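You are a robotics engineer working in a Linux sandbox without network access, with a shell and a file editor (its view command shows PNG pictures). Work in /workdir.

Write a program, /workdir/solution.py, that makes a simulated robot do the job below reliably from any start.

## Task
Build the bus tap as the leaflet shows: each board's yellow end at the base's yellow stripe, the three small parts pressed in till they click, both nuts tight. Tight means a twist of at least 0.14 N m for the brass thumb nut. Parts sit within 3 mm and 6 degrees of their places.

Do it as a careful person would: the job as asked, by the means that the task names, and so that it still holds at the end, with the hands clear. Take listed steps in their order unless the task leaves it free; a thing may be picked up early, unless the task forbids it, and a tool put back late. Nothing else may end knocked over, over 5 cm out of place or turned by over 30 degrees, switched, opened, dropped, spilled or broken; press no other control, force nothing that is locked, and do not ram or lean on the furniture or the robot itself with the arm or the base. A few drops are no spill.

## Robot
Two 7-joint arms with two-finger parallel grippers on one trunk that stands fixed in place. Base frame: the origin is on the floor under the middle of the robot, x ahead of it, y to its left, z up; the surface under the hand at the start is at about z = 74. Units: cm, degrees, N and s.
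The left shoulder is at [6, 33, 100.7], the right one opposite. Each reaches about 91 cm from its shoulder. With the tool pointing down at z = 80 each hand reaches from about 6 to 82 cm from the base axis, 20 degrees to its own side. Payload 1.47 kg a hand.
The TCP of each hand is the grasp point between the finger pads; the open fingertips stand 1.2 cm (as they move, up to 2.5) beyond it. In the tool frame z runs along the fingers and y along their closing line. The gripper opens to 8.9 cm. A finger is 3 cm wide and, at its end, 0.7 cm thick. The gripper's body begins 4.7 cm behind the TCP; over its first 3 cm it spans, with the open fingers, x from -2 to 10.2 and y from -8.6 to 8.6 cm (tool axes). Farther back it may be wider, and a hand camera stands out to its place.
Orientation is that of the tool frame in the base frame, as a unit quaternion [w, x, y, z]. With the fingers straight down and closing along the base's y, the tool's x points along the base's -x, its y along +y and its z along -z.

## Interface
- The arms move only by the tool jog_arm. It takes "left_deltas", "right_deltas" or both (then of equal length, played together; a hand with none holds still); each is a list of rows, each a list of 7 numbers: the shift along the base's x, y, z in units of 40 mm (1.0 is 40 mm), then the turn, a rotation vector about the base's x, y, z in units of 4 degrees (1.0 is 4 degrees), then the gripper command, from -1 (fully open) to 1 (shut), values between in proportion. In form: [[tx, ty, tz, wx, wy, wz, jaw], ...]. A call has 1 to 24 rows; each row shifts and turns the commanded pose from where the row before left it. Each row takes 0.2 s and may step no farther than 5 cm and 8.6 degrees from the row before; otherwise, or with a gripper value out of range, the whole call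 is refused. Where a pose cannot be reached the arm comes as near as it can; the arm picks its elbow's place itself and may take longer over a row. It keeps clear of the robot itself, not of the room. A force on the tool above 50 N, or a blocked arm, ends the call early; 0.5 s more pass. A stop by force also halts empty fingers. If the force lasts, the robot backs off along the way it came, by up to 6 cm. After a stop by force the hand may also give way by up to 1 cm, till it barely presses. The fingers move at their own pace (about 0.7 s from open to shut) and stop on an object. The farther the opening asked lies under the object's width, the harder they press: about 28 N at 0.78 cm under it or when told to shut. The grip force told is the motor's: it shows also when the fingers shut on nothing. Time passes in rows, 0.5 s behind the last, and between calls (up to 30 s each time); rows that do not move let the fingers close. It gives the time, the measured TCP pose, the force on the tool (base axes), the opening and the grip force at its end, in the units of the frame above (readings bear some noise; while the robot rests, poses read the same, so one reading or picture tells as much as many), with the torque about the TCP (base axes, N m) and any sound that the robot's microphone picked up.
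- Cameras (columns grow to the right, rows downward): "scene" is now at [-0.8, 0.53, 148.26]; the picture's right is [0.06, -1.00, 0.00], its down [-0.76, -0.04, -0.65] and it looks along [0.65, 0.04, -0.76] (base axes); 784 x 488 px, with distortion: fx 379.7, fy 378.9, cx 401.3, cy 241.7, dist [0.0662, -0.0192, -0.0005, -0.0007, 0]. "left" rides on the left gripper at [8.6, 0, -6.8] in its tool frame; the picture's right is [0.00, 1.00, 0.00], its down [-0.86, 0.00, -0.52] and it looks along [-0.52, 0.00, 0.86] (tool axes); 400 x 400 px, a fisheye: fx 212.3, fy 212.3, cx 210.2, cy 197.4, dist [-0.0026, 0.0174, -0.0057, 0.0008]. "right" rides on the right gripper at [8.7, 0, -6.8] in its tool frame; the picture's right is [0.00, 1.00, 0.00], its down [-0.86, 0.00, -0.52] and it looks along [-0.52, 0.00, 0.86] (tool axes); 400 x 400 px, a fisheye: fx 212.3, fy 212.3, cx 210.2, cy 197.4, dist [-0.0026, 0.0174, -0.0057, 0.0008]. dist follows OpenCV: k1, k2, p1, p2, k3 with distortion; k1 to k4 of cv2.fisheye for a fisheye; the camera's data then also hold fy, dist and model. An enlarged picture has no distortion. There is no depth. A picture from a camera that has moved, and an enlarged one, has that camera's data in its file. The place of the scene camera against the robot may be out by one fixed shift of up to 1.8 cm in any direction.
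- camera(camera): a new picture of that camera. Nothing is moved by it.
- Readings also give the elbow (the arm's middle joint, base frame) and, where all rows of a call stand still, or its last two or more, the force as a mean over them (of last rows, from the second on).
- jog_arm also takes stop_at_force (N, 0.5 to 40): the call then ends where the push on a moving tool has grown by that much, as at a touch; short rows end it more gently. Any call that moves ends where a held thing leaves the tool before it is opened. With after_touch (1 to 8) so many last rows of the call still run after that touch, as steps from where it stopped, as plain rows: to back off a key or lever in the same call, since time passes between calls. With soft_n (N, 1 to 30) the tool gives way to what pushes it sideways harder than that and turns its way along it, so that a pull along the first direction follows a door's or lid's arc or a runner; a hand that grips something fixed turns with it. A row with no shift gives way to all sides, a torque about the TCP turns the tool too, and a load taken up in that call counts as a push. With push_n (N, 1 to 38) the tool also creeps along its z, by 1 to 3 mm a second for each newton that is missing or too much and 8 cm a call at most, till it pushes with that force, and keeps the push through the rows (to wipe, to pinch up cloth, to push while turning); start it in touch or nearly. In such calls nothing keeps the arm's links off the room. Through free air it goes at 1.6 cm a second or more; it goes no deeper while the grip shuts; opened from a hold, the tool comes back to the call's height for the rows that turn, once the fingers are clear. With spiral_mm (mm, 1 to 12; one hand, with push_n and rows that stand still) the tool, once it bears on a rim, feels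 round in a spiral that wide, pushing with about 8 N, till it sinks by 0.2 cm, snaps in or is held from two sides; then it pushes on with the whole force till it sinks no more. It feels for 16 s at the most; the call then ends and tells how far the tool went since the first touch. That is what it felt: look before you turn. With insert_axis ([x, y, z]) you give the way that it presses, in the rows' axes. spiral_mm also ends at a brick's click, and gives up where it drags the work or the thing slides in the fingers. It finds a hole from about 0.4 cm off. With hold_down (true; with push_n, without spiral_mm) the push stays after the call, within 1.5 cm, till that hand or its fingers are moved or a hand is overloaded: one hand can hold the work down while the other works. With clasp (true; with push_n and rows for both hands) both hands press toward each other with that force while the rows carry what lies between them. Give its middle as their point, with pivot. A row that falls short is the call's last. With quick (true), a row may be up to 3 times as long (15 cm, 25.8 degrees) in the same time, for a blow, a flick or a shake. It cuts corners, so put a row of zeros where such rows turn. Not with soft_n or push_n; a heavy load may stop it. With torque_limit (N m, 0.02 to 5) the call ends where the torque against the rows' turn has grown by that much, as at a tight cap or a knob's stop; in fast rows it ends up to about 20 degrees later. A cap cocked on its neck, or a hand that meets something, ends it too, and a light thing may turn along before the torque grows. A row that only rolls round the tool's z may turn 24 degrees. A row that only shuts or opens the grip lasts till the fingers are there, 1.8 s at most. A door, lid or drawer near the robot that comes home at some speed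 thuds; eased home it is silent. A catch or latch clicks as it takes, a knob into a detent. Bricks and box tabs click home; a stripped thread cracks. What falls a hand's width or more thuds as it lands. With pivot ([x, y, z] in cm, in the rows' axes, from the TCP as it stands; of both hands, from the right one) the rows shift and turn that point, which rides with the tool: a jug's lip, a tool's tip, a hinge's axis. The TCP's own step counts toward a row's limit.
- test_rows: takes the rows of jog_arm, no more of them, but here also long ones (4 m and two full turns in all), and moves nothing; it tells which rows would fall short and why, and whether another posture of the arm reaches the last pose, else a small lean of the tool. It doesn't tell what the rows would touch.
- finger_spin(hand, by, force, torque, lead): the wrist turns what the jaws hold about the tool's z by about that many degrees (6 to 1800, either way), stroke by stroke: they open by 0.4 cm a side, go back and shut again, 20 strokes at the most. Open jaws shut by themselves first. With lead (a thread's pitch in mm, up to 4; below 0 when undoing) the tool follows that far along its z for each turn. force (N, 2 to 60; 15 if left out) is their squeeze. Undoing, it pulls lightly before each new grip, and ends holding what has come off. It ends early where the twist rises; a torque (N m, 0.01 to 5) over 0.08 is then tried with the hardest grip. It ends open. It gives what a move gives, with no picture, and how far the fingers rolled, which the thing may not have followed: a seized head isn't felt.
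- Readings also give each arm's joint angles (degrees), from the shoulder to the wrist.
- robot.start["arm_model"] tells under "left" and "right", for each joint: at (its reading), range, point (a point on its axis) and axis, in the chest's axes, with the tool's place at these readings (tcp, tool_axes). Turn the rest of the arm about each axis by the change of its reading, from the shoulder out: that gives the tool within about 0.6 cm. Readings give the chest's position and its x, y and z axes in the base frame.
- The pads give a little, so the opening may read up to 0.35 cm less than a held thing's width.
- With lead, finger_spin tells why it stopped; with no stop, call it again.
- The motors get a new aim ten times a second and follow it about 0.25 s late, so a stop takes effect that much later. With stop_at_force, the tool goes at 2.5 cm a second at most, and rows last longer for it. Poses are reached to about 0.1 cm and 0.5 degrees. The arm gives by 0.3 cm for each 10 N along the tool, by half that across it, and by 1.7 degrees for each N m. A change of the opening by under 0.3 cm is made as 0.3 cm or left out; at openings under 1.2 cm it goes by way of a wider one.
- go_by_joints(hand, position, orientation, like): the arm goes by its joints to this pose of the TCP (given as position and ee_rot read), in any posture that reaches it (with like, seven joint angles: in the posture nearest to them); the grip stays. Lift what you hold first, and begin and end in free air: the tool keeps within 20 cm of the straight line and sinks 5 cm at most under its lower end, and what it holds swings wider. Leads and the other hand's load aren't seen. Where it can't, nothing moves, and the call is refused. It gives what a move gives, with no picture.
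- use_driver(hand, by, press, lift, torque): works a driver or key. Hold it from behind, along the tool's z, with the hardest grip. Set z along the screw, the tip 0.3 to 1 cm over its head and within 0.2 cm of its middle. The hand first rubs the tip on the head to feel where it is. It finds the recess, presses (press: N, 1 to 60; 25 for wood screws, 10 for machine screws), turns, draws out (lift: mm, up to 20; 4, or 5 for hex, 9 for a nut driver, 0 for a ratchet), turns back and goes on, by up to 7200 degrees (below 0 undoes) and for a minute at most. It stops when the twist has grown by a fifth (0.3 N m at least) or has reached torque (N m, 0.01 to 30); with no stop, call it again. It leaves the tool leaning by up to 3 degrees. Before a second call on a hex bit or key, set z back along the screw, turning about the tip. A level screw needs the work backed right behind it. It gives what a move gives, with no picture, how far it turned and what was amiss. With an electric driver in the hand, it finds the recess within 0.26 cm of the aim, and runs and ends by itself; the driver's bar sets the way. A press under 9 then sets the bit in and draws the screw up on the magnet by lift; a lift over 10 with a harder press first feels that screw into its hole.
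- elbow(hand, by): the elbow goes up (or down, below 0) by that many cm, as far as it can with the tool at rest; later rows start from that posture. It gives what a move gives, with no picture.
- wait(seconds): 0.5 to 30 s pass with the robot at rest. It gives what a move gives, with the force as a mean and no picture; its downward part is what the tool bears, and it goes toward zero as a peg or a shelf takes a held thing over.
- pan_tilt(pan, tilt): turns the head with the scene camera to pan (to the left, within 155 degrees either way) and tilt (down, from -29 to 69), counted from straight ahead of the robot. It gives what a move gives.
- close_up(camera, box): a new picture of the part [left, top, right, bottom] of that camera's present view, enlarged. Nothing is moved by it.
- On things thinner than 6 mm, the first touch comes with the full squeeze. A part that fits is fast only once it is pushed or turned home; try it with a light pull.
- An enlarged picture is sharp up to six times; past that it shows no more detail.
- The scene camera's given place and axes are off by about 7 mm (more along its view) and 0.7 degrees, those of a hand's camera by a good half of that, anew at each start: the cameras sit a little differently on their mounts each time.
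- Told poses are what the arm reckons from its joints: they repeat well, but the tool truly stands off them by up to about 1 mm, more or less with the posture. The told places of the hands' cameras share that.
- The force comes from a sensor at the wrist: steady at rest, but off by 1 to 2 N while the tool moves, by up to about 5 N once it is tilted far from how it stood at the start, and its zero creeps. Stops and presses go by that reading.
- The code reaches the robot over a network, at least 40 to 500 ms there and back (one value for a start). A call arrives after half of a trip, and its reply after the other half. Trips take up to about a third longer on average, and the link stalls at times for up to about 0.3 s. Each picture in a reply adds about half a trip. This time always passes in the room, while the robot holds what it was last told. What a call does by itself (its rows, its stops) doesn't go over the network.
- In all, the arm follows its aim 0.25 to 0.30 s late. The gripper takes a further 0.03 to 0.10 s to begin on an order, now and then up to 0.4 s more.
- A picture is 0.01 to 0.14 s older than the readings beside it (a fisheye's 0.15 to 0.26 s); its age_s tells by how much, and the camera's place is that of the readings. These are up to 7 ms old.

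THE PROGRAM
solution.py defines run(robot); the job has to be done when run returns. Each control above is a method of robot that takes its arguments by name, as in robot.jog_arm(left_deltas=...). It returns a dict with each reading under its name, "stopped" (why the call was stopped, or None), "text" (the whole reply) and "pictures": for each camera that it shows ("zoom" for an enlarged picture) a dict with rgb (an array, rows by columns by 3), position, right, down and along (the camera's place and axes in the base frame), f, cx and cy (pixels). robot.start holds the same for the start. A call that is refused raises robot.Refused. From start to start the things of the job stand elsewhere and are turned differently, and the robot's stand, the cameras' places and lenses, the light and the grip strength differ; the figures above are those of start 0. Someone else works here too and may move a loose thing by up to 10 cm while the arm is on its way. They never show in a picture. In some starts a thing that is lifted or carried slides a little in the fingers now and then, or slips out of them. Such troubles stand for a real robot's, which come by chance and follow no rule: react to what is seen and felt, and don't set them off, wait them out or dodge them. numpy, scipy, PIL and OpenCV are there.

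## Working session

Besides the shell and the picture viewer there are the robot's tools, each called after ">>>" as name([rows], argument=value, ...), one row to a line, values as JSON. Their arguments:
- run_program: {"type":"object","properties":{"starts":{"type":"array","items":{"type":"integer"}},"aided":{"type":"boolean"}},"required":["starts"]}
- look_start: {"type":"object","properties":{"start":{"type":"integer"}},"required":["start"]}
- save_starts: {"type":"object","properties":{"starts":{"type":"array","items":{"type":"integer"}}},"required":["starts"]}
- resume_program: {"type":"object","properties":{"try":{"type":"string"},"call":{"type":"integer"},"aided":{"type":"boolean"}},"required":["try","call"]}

Start 0 reads:
clock: 0.0
left_position: [54.21, 30.89, 101.41]
left_ee_rot: [0.0, 0.0, 1.0, 0.0]
left_contact_force: [0.0, 0.0, 0.0]
left_wrist_torque: [0.0, 0.0, 0.0]
left_width: 8.87
left_grasp_force: 0.0
left_joint angles: [105.1, -39.8, -80.8, 105.4, -39.5, 84.0, -148.0]
left_elbow: [15.69, 49.1, 123.7]
right_position: [36.13, -15.18, 110.6]
right_ee_rot: [0.0, 0.001, 1.0, 0.0]
right_contact_force: [0.0, 0.0, 0.0]
right_wrist_torque: [0.0, 0.0, 0.0]
right_width: 8.87
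right_grasp_force: 0.0
right_joint angles: [65.2, -27.8, -25.6, 117.4, -11.6, 88.0, -137.3]
right_elbow: [4.1, -42.49, 128.81]
chest position: [-0.01, 0.01, 100.7]
chest axes: [[1.0, 0.0, 0.0], [0.0, 1.0, 0.0], [0.0, 0.0, 1.0]]
head pan, tilt: [3.2, 49.7]
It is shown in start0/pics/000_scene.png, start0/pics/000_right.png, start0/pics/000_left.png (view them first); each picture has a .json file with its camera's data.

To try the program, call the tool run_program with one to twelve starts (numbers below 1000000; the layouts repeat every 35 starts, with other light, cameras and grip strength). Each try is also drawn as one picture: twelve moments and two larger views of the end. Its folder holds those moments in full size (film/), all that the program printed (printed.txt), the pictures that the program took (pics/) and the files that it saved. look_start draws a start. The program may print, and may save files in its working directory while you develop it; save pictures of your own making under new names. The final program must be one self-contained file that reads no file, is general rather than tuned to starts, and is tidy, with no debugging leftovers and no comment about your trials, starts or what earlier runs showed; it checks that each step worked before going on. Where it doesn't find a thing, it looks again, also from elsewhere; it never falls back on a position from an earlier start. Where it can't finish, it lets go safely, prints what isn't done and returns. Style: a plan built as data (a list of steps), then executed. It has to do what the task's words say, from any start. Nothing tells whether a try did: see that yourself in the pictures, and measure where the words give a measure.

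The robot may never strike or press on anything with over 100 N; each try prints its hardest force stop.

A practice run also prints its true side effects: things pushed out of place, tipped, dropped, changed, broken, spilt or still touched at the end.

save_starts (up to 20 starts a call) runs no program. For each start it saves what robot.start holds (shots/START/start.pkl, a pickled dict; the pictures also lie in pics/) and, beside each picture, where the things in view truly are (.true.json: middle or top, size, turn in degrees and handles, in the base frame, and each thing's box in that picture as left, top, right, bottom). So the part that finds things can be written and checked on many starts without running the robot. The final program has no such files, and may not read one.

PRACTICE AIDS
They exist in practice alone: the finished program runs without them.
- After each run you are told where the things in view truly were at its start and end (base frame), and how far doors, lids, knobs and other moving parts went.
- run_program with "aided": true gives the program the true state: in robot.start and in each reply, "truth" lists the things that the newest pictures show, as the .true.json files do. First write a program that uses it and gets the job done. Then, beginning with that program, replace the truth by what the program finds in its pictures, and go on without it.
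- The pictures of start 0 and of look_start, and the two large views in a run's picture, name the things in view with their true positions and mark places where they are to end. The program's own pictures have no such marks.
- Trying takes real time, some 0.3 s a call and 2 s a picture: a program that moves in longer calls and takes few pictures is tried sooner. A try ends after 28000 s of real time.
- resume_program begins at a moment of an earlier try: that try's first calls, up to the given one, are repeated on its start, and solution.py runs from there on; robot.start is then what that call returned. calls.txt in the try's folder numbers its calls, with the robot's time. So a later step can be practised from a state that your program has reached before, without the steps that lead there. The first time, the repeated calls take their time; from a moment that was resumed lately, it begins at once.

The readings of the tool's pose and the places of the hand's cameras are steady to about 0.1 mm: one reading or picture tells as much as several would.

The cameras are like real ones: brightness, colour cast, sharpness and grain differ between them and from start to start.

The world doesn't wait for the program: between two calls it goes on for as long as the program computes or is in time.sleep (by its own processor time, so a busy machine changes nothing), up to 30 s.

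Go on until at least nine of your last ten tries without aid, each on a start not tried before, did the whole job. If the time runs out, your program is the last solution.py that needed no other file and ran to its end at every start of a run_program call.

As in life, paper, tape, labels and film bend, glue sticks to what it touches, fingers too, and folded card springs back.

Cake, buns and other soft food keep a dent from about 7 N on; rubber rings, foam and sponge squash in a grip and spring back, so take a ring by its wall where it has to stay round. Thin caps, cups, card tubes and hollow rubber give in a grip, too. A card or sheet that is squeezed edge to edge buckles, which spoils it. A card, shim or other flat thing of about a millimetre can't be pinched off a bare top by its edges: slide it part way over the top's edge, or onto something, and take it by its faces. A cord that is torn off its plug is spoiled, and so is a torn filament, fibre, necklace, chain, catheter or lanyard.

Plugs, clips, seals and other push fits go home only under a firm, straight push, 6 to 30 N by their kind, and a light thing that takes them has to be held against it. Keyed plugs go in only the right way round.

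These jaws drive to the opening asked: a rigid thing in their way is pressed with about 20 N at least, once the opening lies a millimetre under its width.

```bash
cd /workdir; ls -laR . | head -60; nproc; free -g; python3 -c "import numpy, scipy, cv2, PIL; print(numpy.__version__, scipy.__version__, cv2.__version__, PIL.__version__)"; python3 --version
```

```text
.:
total 16
drwxr-xr-x  4 agent agent 4096 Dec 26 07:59 .
drwxr-xr-x 22 root  root  4096 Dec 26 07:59 ..
drwxr-xr-x  2 agent agent 4096 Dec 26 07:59 pics
drwxr-xr-x  3 agent agent 4096 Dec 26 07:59 start0

./pics:
total 8
drwxr-xr-x 2 agent agent 4096 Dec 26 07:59 .
drwxr-xr-x 4 agent agent 4096 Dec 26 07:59 ..

./start0:
total 12
drwxr-xr-x 3 agent agent 4096 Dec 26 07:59 .
drwxr-xr-x 4 agent agent 4096 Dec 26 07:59 ..
drwxr-xr-x 2 agent agent 4096 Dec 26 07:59 pics

./start0/pics:
total 960
drwxr-xr-x 2 agent agent   4096 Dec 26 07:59 .
drwxr-xr-x 3 agent agent   4096 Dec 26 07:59 ..
-rw-r--r-- 1 agent agent    272 Jan  1  1970 000_left.json
-rw-r--r-- 1 agent agent 250820 Jan  1  1970 000_left.png
-rw-r--r-- 1 agent agent    272 Jan  1  1970 000_right.json
-rw-r--r-- 1 agent agent 223625 Jan  1  1970 000_right.png
-rw-r--r-- 1 agent agent    273 Jan  1  1970 000_scene.json
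-rw-r--r-- 1 agent agent 482881 Jan  1  1970 000_scene.png
2
               total        used        free      shared  buff/cache   available
Mem:               3           0           3           0           0           3
Swap:              0           0           0
2.3.5 1.16.1 4.12.0 12.3.0
Python 3.13.15
```

View /workdir/start0/pics/000_scene.png

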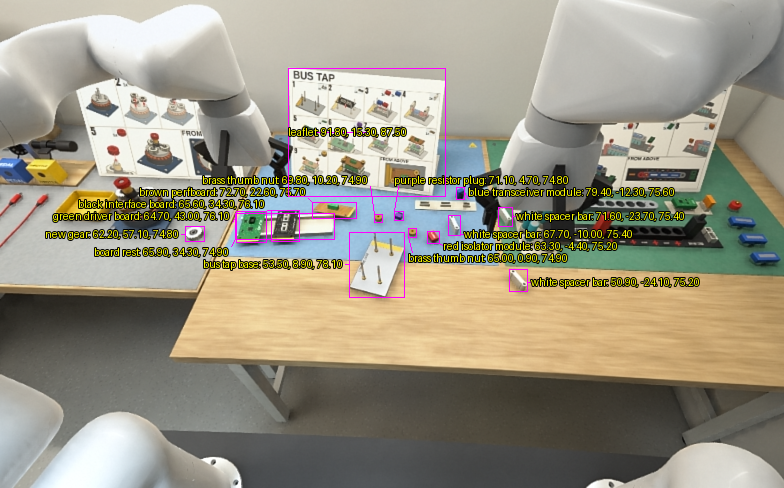

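View /workdir/start0/pics/000_right.png

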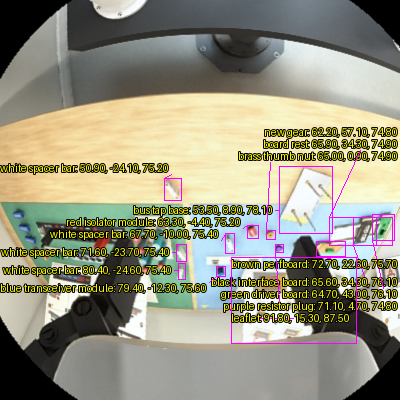

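View /workdir/start0/pics/000_left.png

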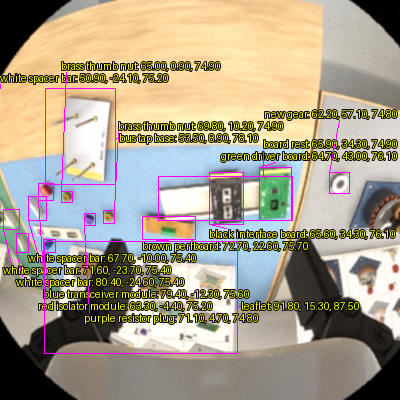

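>>> save_starts(starts=[0,1,2,3,4,5,6,7,8,9,10,11,12,13,14,15,16,17,18,19])

```text
shots/0: start.pkl, pics/000_scene.true.json, pics/000_right.true.json, pics/000_left.true.json
shots/1: start.pkl, pics/000_scene.true.json, pics/000_right.true.json, pics/000_left.true.json
shots/2: start.pkl, pics/000_scene.true.json, pics/000_right.true.json, pics/000_left.true.json
shots/3: start.pkl, pics/000_scene.true.json, pics/000_right.true.json, pics/000_left.true.json
shots/4: start.pkl, pics/000_scene.true.json, pics/000_right.true.json, pics/000_left.true.json
shots/5: start.pkl, pics/000_scene.true.json, pics/000_right.true.json, pics/000_left.true.json
shots/6: start.pkl, pics/000_scene.true.json, pics/000_right.true.json, pics/000_left.true.json
shots/7: start.pkl, pics/000_scene.true.json, pics/000_right.true.json, pics/000_left.true.json
shots/8: start.pkl, pics/000_scene.true.json, pics/000_right.true.json, pics/000_left.true.json
shots/9: start.pkl, pics/000_scene.true.json, pics/000_right.true.json, pics/000_left.true.json
shots/10: start.pkl, pics/000_scene.true.json, pics/000_right.true.json, pics/000_left.true.json
shots/11: start.pkl, pics/000_scene.true.json, pics/000_right.true.json, pics/000_left.true.json
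shots/12: start.pkl, pics/000_scene.true.json, pics/000_right.true.json, pics/000_left.true.json
shots/13: start.pkl, pics/000_scene.true.json, pics/000_right.true.json, pics/000_left.true.json
shots/14: start.pkl, pics/000_scene.true.json, pics/000_right.true.json, pics/000_left.true.json
shots/15: start.pkl, pics/000_scene.true.json, pics/000_right.true.json, pics/000_left.true.json
shots/16: start.pkl, pics/000_scene.true.json, pics/000_right.true.json, pics/000_left.true.json
shots/17: start.pkl, pics/000_scene.true.json, pics/000_right.true.json, pics/000_left.true.json
shots/18: start.pkl, pics/000_scene.true.json, pics/000_right.true.json, pics/000_left.true.json
shots/19: start.pkl, pics/000_scene.true.json, pics/000_right.true.json, pics/000_left.true.json
```

```bash
cd /workdir; cat start0/pics/*.json; ls -R shots | head -40
```

```text
{"position": [45.53, 30.85, 108.27], "right": [0.0019, 1.0, -0.0011], "down": [0.8557, -0.0011, 0.5174], "along": [0.5174, -0.0019, -0.8557], "f": 212.3, "cx": 210.2, "cy": 197.4, "fy": 212.3, "dist": [-0.0026, 0.0174, -0.0057, 0.0008], "model": "fisheye", "age_s": 0.246}{"position": [27.55, -15.19, 117.35], "right": [0.0034, 1.0, -0.001], "down": [0.8556, -0.0023, 0.5178], "along": [0.5178, -0.0027, -0.8556], "f": 212.3, "cx": 210.2, "cy": 197.4, "fy": 212.3, "dist": [-0.0026, 0.0174, -0.0057, 0.0008], "model": "fisheye", "age_s": 0.199}{"position": [-0.8, 0.53, 148.26], "right": [0.0564, -0.9984, 0.0], "down": [-0.7616, -0.043, -0.6466], "along": [0.6456, 0.0364, -0.7628], "f": 379.7, "cx": 401.3, "cy": 241.7, "fy": 378.9, "dist": [0.0662, -0.0192, -0.0005, -0.0007, 0], "model": "radial", "age_s": 0.034}shots:
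0
1
10
11
12
13
14
15
16
17
18
19
2
3
4
5
6
7
8
9

shots/0:
pics
start.pkl

shots/0/pics:
000_left.json
000_left.png
000_left.true.json
000_right.json
000_right.png
000_right.true.json
000_scene.json
000_scene.png
000_scene.true.json

shots/1:
pics
start.pkl
```

```bash
cd /workdir; cat shots/0/pics/000_scene.true.json; echo; python3 -c "
import pickle
s=pickle.load(open('shots/0/start.pkl','rb'))
for k,v in s.items():
    if k=='pictures':
        for c,p in v.items(): print(c,{a:(b if a!='rgb' else b.shape) for a,b in p.items()})
    else: print(k,':',v)
"
```

```text
{"time_s": 0.0, "things": [{"name": "bus tap base", "centre": [53.5, 8.9, 78.1], "size": [15.0, 9.0, 8.0], "yaw": 165.0, "tilt": 1, "foot_top_z": [74.0, 82.3], "box": [349, 232, 404, 297]}, {"name": "black interface board", "centre": [65.6, 34.3, 76.1], "size": [10.6, 5.6, 1.0], "yaw": 6.0, "tilt": 0, "foot_top_z": [75.6, 76.6], "box": [271, 210, 299, 241]}, {"name": "green driver board", "centre": [64.7, 43.0, 76.1], "size": [10.6, 5.6, 1.0], "yaw": 6.0, "tilt": 0, "foot_top_z": [75.6, 76.6], "box": [236, 211, 266, 242]}, {"name": "brown perfboard", "centre": [72.7, 22.6, 75.7], "size": [10.6, 5.6, 1.5], "yaw": 79.0, "tilt": 17, "foot_top_z": [74.2, 77.2], "box": [312, 202, 356, 218]}, {"name": "white spacer bar", "centre": [67.7, -10.0, 75.4], "size": [1.2, 5.1, 2.4], "yaw": -73.0, "tilt": 0, "foot_top_z": [74.2, 76.6], "box": [448, 215, 460, 235]}, {"name": "white spacer bar", "centre": [71.6, -23.7, 75.4], "size": [1.2, 5.1, 2.4], "yaw": -70.0, "tilt": 0, "foot_top_z": [74.2, 76.6], "box": [498, 207, 512, 226]}, {"name": "white spacer bar", "centre": [50.9, -24.1, 75.2], "size": [1.2, 5.1, 2.4], "yaw": -59.0, "tilt": 0, "foot_top_z": [74.0, 76.4], "box": [509, 269, 527, 291]}, {"name": "white spacer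 bar", "centre": [80.4, -24.6, 75.4], "size": [1.2, 5.1, 2.4], "yaw": -102.0, "tilt": 0, "foot_top_z": [74.2, 76.6]}, {"name": "blue transceiver module", "centre": [79.4, -12.3, 75.6], "size": [2.8, 2.0, 2.0], "yaw": 32.0, "tilt": 90, "foot_top_z": [74.2, 77.0], "box": [456, 187, 464, 199]}, {"name": "red isolator module", "centre": [63.3, -4.4, 75.2], "size": [2.8, 2.0, 2.0], "yaw": -152.0, "tilt": 0, "foot_top_z": [74.2, 76.2], "box": [427, 231, 439, 243]}, {"name": "purple resistor plug", "centre": [71.1, 4.7, 74.8], "size": [2.0, 1.3, 2.0], "yaw": -115.0, "tilt": 90, "foot_top_z": [74.2, 75.5], "box": [394, 211, 403, 220]}, {"name": "brass thumb nut", "centre": [65.0, 0.9, 74.9], "size": [2.1, 2.1, 1.4], "yaw": -98.0, "tilt": 0, "foot_top_z": [74.2, 75.6], "box": [408, 228, 416, 237]}, {"name": "brass thumb nut", "centre": [69.8, 10.2, 74.9], "size": [2.1, 2.1, 1.4], "yaw": -164.0, "tilt": 0, "foot_top_z": [74.2, 75.6], "box": [374, 214, 382, 222]}, {"name": "board rest", "centre": [65.9, 34.3, 74.9], "size": [24.4, 6.8, 1.4], "yaw": -84.0, "tilt": 0, "foot_top_z": [74.2, 75.6], "box": [235, 213, 334, 239]}, {"name": "new gear", "centre": [62.2, 57.1, 74.8], "size": [4.0, 4.0, 1.3], "yaw": -90.0, "tilt": 0, "foot_top_z": [74.2, 75.5], "box": [185, 226, 204, 241]}, {"name": "leaflet", "centre": [91.8, 15.3, 87.5], "size": [42.0, 19.3, 26.5], "yaw": -97.0, "tilt": 0, "foot_top_z": [74.2, 100.7], "box": [288, 68, 445, 196]}]}
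stopped : None
text : clock: 0.0
left_position: [54.21, 30.89, 101.41]
left_ee_rot: [0.0, 0.0, 1.0, 0.0]
left_contact_force: [0.0, 0.0, 0.0]
left_wrist_torque: [0.0, 0.0, 0.0]
left_width: 8.87
left_grasp_force: 0.0
left_joint angles: [105.1, -39.8, -80.8, 105.4, -39.5, 84.0, -148.0]
left_elbow: [15.69, 49.1, 123.7]
right_position: [36.13, -15.18, 110.6]
right_ee_rot: [0.0, 0.001, 1.0, 0.0]
right_contact_force: [0.0, 0.0, 0.0]
right_wrist_torque: [0.0, 0.0, 0.0]
right_width: 8.87
right_grasp_force: 0.0
right_joint angles: [65.2, -27.8, -25.6, 117.4, -11.6, 88.0, -137.3]
right_elbow: [4.1, -42.49, 128.81]
chest position: [-0.01, 0.01, 100.7]
chest axes: [[1.0, 0.0, 0.0], [0.0, 1.0, 0.0], [0.0, 0.0, 1.0]]
head pan, tilt: [3.2, 49.7]
clock : 0.0
left_position : [54.21, 30.89, 101.41]
left_ee_rot : [0.0, 0.0, 1.0, 0.0]
left_contact_force : [0.0, 0.0, 0.0]
left_wrist_torque : [0.0, 0.0, 0.0]
left_width : 8.87
left_grasp_force : 0.0
left_joint angles : [105.1, -39.8, -80.8, 105.4, -39.5, 84.0, -148.0]
left_elbow : [15.69, 49.1, 123.7]
right_position : [36.13, -15.18, 110.6]
right_ee_rot : [0.0, 0.001, 1.0, 0.0]
right_contact_force : [0.0, 0.0, 0.0]
right_wrist_torque : [0.0, 0.0, 0.0]
right_width : 8.87
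right_grasp_force : 0.0
right_joint angles : [65.2, -27.8, -25.6, 117.4, -11.6, 88.0, -137.3]
right_elbow : [4.1, -42.49, 128.81]
chest position : [-0.01, 0.01, 100.7]
chest axes : [[1.0, 0.0, 0.0], [0.0, 1.0, 0.0], [0.0, 0.0, 1.0]]
head pan, tilt : [3.2, 49.7]
scene {'position': array([ -0.8 ,   0.53, 148.26]), 'right': array([ 0.0564, -0.9984,  0.    ]), 'down': array([-0.7616, -0.043 , -0.6466]), 'along': array([ 0.6456,  0.0364, -0.7628]), 'f': 379.7, 'cx': 401.3, 'cy': 241.7, 'fy': 378.9, 'dist': array([ 0.0662, -0.0192, -0.0005, -0.0007,  0.    ]), 'model': 'radial', 'age_s': 0.034, 'rgb': (488, 784, 3)}
right {'position': array([ 27.55, -15.19, 117.35]), 'right': array([ 0.0034,  1.    , -0.001 ]), 'down': array([ 0.8556, -0.0023,  0.5178]), 'along': array([ 0.5178, -0.0027, -0.8556]), 'f': 212.3, 'cx': 210.2, 'cy': 197.4, 'fy': 212.3, 'dist': array([-0.0026,  0.0174, -0.0057,  0.0008]), 'model': 'fisheye', 'age_s': 0.199, 'rgb': (400, 400, 3)}
left {'position': array([ 45.53,  30.85, 108.27]), 'right': array([ 0.0019,  1.    , -0.0011]), 'down': array([ 0.8557, -0.0011,  0.5174]), 'along': array([ 0.5174, -0.0019, -0.8557]), 'f': 212.3, 'cx': 210.2, 'cy': 197.4, 'fy': 212.3, 'dist': array([-0.0026,  0.0174, -0.0057,  0.0008]), 'model': 'fisheye', 'age_s': 0.246, 'rgb': (400, 400, 3)}
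arm_model : {'left': {'at': [105.12, -39.84, -80.77, 105.39, -39.51, 84.0, -147.98], 'range': [[-175.0, 175.0], [-116.0, 118.0], [-175.0, 175.0], [-3.0, 181.0], [-175.0, 175.0], [-95.0, 178.0], [-175.0, 175.0]], 'point': [[6.0, 33.0, 0.0], [6.0, 33.0, 0.0], [10.9, 51.12, 22.5], [15.73, 49.14, 23.04], [47.76, 34.94, 25.4], [47.76, 34.94, 25.4], [54.2, 30.92, 15.7]], 'axis': [[0.0, 0.0, -1.0], [0.9654, -0.2609, 0.0], [-0.1671, -0.6184, -0.7679], [0.3526, 0.6898, -0.6323], [-0.8434, 0.5271, 0.1047], [0.53, 0.848, 0.0004], [0.0, -0.0005, 1.0]], 'slides': [False, False, False, False, False, False, False], 'tcp': [54.2, 30.92, 0.72], 'tool_axes': [[-1.0, -0.0002, 0.0], [-0.0002, 1.0, 0.0005], [0.0, 0.0005, -1.0]]}, 'right': {'at': [65.2, -27.77, -25.6, 117.38, -11.63, 88.02, -137.31], 'range': [[-175.0, 175.0], [-116.0, 118.0], [-175.0, 175.0], [-3.0, 181.0], [-175.0, 175.0], [-95.0, 178.0], [-175.0, 175.0]], 'point': [[6.0, -33.0, 0.0], [6.0, -33.0, 0.0], [0.27, -45.39, 25.92], [4.09, -42.54, 28.13], [30.52, -20.33, 34.56], [30.52, -20.33, 34.56], [36.12, -15.18, 24.87]], 'axis': [[0.0, 0.0, 1.0], [-0.9078, 0.4194, 0.0], [-0.1954, -0.423, 0.8848], [-0.6584, 0.7253, 0.2013], [0.7353, 0.6769, -0.0338], [-0.6772, 0.7358, -0.0001], [0.0007, 0.0005, -1.0]], 'slides': [False, False, False, False, False, False, False], 'tcp': [36.13, -15.18, 9.89], 'tool_axes': [[-1.0, 0.0011, -0.0007], [0.0011, 1.0, 0.0005], [0.0007, 0.0005, -1.0]]}}
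```

>>> save_starts(starts=[20,21,22,23,24,25,26,27,28,29,30,31,32,33,34])

```text
shots/20: start.pkl, pics/000_scene.true.json, pics/000_right.true.json, pics/000_left.true.json
shots/21: start.pkl, pics/000_scene.true.json, pics/000_right.true.json, pics/000_left.true.json
shots/22: start.pkl, pics/000_scene.true.json, pics/000_right.true.json, pics/000_left.true.json
shots/23: start.pkl, pics/000_scene.true.json, pics/000_right.true.json, pics/000_left.true.json
shots/24: start.pkl, pics/000_scene.true.json, pics/000_right.true.json, pics/000_left.true.json
shots/25: start.pkl, pics/000_scene.true.json, pics/000_right.true.json, pics/000_left.true.json
shots/26: start.pkl, pics/000_scene.true.json, pics/000_right.true.json, pics/000_left.true.json
shots/27: start.pkl, pics/000_scene.true.json, pics/000_right.true.json, pics/000_left.true.json
shots/28: start.pkl, pics/000_scene.true.json, pics/000_right.true.json, pics/000_left.true.json
shots/29: start.pkl, pics/000_scene.true.json, pics/000_right.true.json, pics/000_left.true.json
shots/30: start.pkl, pics/000_scene.true.json, pics/000_right.true.json, pics/000_left.true.json
shots/31: start.pkl, pics/000_scene.true.json, pics/000_right.true.json, pics/000_left.true.json
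shots/32: start.pkl, pics/000_scene.true.json, pics/000_right.true.json, pics/000_left.true.json
shots/33: start.pkl, pics/000_scene.true.json, pics/000_right.true.json, pics/000_left.true.json
shots/34: start.pkl, pics/000_scene.true.json, pics/000_right.true.json, pics/000_left.true.json
```

```bash
cd /workdir; cat > solution.py <<'EOF'
import numpy as np
from PIL import Image
def run(robot):
    def z(name, box):
        r = robot.close_up(camera="scene", box=box)
        p = r["pictures"]["zoom"]
        print(name, {k:(v if k!='rgb' else v.shape) for k,v in p.items()})
        print(r["text"])
        Image.fromarray(p["rgb"]).save(name+".png")
    z("leaf", [285,62,450,200])
    z("leaf1", [288,66,370,135])
    z("leaf2", [366,66,448,135])
    z("leaf3", [288,112,370,181])
    z("leaf4", [366,112,448,198])
    z("base", [330,225,430,305])
    z("boards", [228,190,360,260])
    z("small", [365,180,475,255])
EOF
```

```text
(no output)
```

>>> run_program(starts=[0], aided=true)

```text
start 0: the program ran to its end; ended at 4 s after 8 calls; force stops 0; side effects: none; picture: runs/003_start0/film.png
truly, at the start (base frame, cm): bus tap base middle [53.5, 8.9, 78.1], turned 165.0 degrees; black interface board middle [65.6, 34.3, 76.1], turned 6.0 degrees; green driver board middle [64.7, 43.0, 76.1], turned 6.0 degrees; brown perfboard middle [72.7, 22.6, 75.7], turned 79.0 degrees; white spacer bar middle [67.7, -10.0, 75.4], turned -73.0 degrees; white spacer bar middle [71.6, -23.7, 75.4], turned -70.0 degrees; white spacer bar middle [50.9, -24.1, 75.2], turned -59.0 degrees; white spacer bar middle [80.4, -24.6, 75.4], turned -102.0 degrees; blue transceiver module middle [79.4, -12.3, 75.6], turned 32.0 degrees; red isolator module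 middle [63.3, -4.4, 75.2], turned -152.0 degrees; purple resistor plug middle [71.1, 4.7, 74.8], turned -115.0 degrees; brass thumb nut middle [65.0, 0.9, 74.9], turned -98.0 degrees; brass thumb nut middle [69.8, 10.2, 74.9], turned -164.0 degrees; board rest middle [65.9, 34.3, 74.9], turned -84.0 degrees; new gear middle [62.2, 57.1, 74.8], turned -90.0 degrees; leaflet middle [91.8, 15.3, 87.5], turned -97.0 degrees
truly, at the end (base frame, cm): bus tap base middle [53.5, 8.9, 78.1], turned 165.0 degrees; black interface board middle [65.6, 34.3, 76.1], turned 6.0 degrees; green driver board middle [64.7, 43.0, 76.1], turned 6.0 degrees; brown perfboard middle [72.7, 22.6, 75.7], turned 79.0 degrees; white spacer bar middle [67.7, -10.0, 75.4], turned -73.0 degrees; white spacer bar middle [71.6, -23.7, 75.4], turned -70.0 degrees; white spacer bar middle [50.9, -24.1, 75.2], turned -59.0 degrees; white spacer bar middle [80.4, -24.6, 75.4], turned -102.0 degrees; blue transceiver module middle [79.4, -12.3, 75.6], turned 32.0 degrees; red isolator module middle [63.3, -4.4, 75.2], turned -152.0 degrees; purple resistor plug middle [71.1, 4.7, 74.8], turned -115.0 degrees; brass thumb nut middle [65.0, 0.9, 74.9], turned -98.0 degrees; brass thumb nut middle [69.8, 10.2, 74.9], turned -164.0 degrees; board rest middle [65.9, 34.3, 74.9], turned -84.0 degrees; new gear middle [62.2, 57.1, 74.8], turned -90.0 degrees; leaflet middle [91.8, 15.3, 87.5], turned -97.0 degrees
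leaf {'position': array([ -0.8 ,   0.53, 148.26]), 'right': array([ 0.0564, -0.9984,  0.    ]), 'down': array([-0.7616, -0.043 , -0.6466]), 'along': array([ 0.6456,  0.0364, -0.7628]), 'f': 1363.8, 'cx': 511.9, 'cy': 637.4, 'age_s': 0.041, 'rgb': (488, 784, 3)}
3.59 times; it has an f, cx and cy of its own
leaf1 {'position': array([ -0.8 ,   0.53, 148.26]), 'right': array([ 0.0564, -0.9984,  0.    ]), 'down': array([-0.7616, -0.043 , -0.6466]), 'along': array([ 0.6456,  0.0364, -0.7628]), 'f': 2729.3, 'cx': 905.2, 'cy': 1248.1, 'age_s': 0.045, 'rgb': (488, 784, 3)}
7.19 times; it has an f, cx and cy of its own
leaf2 {'position': array([ -0.8 ,   0.53, 148.26]), 'right': array([ 0.0564, -0.9984,  0.    ]), 'down': array([-0.7616, -0.043 , -0.6466]), 'along': array([ 0.6456,  0.0364, -0.7628]), 'f': 2748.6, 'cx': 350.7, 'cy': 1257.5, 'age_s': 0.043, 'rgb': (488, 784, 3)}
7.24 times; it has an f, cx and cy of its own
leaf3 {'position': array([ -0.8 ,   0.53, 148.26]), 'right': array([ 0.0564, -0.9984,  0.    ]), 'down': array([-0.7616, -0.043 , -0.6466]), 'along': array([ 0.6456,  0.0364, -0.7628]), 'f': 2703.9, 'cx': 902.4, 'cy': 917.7, 'age_s': 0.024, 'rgb': (488, 784, 3)}
7.12 times; it has an f, cx and cy of its own
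leaf4 {'position': array([ -0.8 ,   0.53, 148.26]), 'right': array([ 0.0564, -0.9984,  0.    ]), 'down': array([-0.7616, -0.043 , -0.6466]), 'along': array([ 0.6456,  0.0364, -0.7628]), 'f': 2175.8, 'cx': 359.3, 'cy': 738.9, 'age_s': 0.042, 'rgb': (488, 784, 3)}
5.73 times; it has an f, cx and cy of its own
base {'position': array([ -0.8 ,   0.53, 148.26]), 'right': array([ 0.0564, -0.9984,  0.    ]), 'down': array([-0.7616, -0.043 , -0.6466]), 'along': array([ 0.6456,  0.0364, -0.7628]), 'f': 2316.5, 'cx': 521.4, 'cy': 101.9, 'age_s': 0.022, 'rgb': (488, 784, 3)}
6.10 times; it has an f, cx and cy of its own
boards {'position': array([ -0.8 ,   0.53, 148.26]), 'right': array([ 0.0564, -0.9984,  0.    ]), 'down': array([-0.7616, -0.043 , -0.6466]), 'along': array([ 0.6456,  0.0364, -0.7628]), 'f': 2294.2, 'cx': 1032.8, 'cy': 344.9, 'age_s': 0.037, 'rgb': (488, 784, 3)}
6.04 times; it has an f, cx and cy of its own
small {'position': array([ -0.8 ,   0.53, 148.26]), 'right': array([ 0.0564, -0.9984,  0.    ]), 'down': array([-0.7616, -0.043 , -0.6466]), 'along': array([ 0.6456,  0.0364, -0.7628]), 'f': 2471.4, 'cx': 270.6, 'cy': 401.7, 'age_s': 0.041, 'rgb': (488, 784, 3)}
6.51 times; it has an f, cx and cy of its own
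```

```bash
cd /workdir; ls -R runs/003_start0 | head -60; cat runs/003_start0/calls.txt; ls
```

```text
runs/003_start0:
base.png
boards.png
calls.txt
film
film.png
leaf.png
leaf1.png
leaf2.png
leaf3.png
leaf4.png
pics
printed.txt
small.png
solution.py

runs/003_start0/film:
00_0s.png
01_0s.png
02_0s.png
03_0s.png
04_0s.png
05_0s.png
06_4s.png
07_4s.png
08_4s.png
09_4s.png
10_4s.png
11_4s.png

runs/003_start0/pics:
000_left.json
000_left.png
000_right.json
000_right.png
000_scene.json
000_scene.png
001_zoom.json
001_zoom.png
002_zoom.json
002_zoom.png
003_zoom.json
003_zoom.png
004_zoom.json
004_zoom.png
005_zoom.json
005_zoom.png
006_zoom.json
006_zoom.png
007_zoom.json
007_zoom.png
008_zoom.json
008_zoom.png
1 0.1 s close_up
2 0.7 s close_up
3 1.3 s close_up
4 1.9 s close_up
5 2.5 s close_up
6 3.0 s close_up
7 3.6 s close_up
8 4.2 s close_up
pics
runs
shots
solution.py
start0
```

View /workdir/runs/003_start0/film.png

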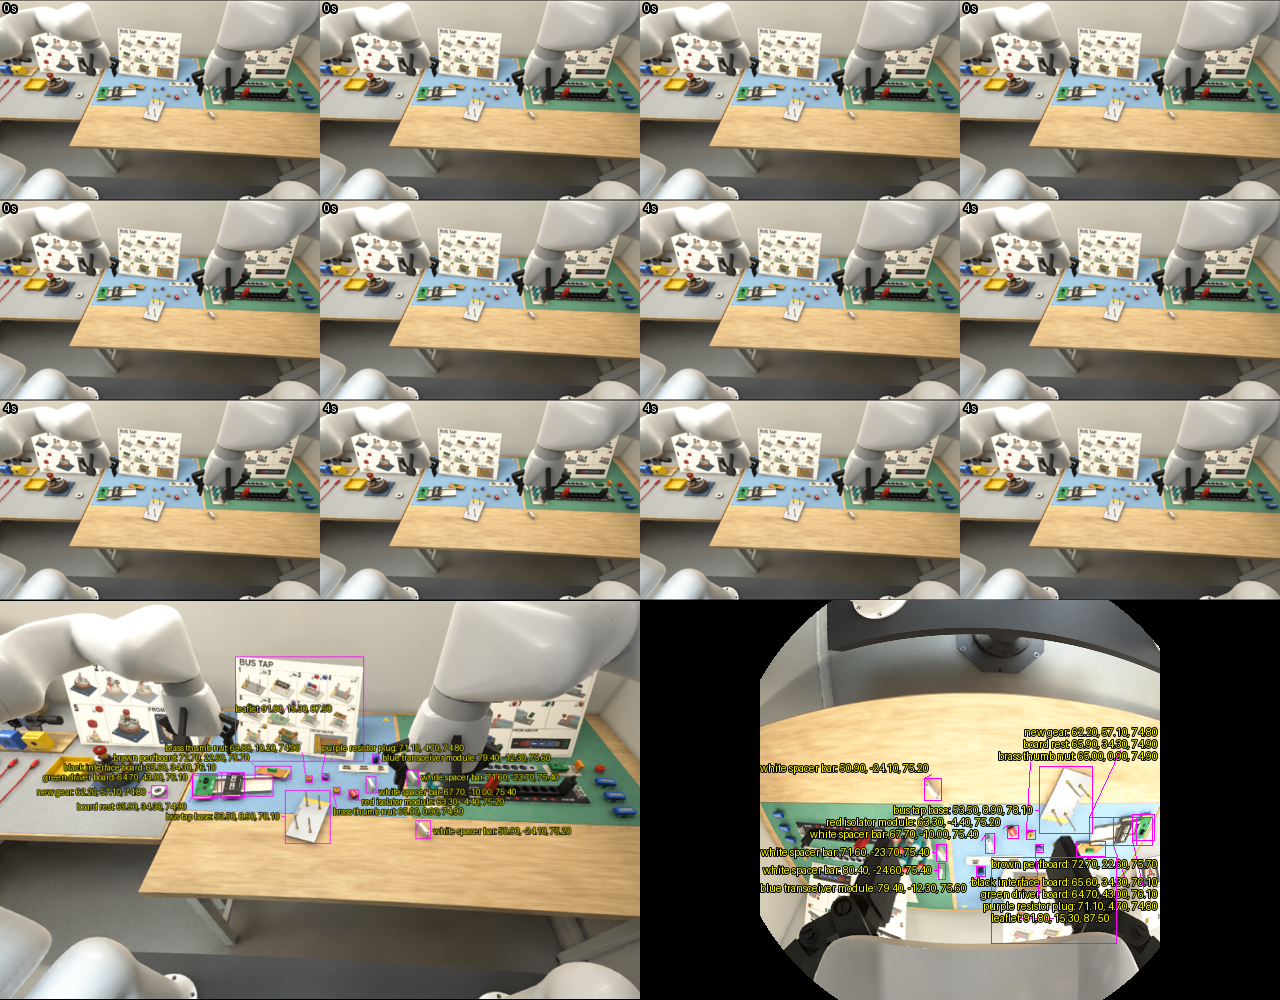

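View /workdir/runs/003_start0/leaf.png

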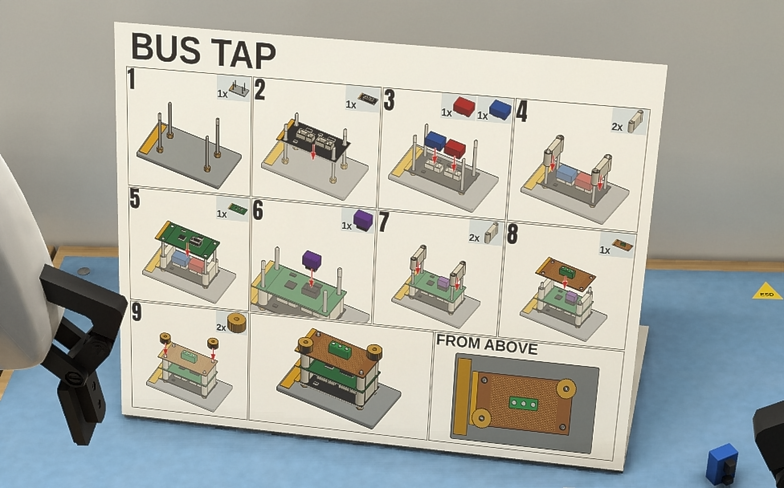

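```bash
cd /workdir/runs/003_start0; python3 -c "
from PIL import Image
def grid(fs,out,n=2):
    ims=[Image.open(f) for f in fs]; w,h=ims[0].size
    G=Image.new('RGB',(w*n,h*((len(ims)+n-1)//n)))
    for i,m in enumerate(ims): G.paste(m,(i%n*w,i//n*h))
    G.save(out)
grid(['leaf1.png','leaf2.png','leaf3.png','leaf4.png'],'/tmp/leaf.png')
grid(['base.png','boards.png','small.png'],'/tmp/parts.png')
"
```

```text
(no output)
```

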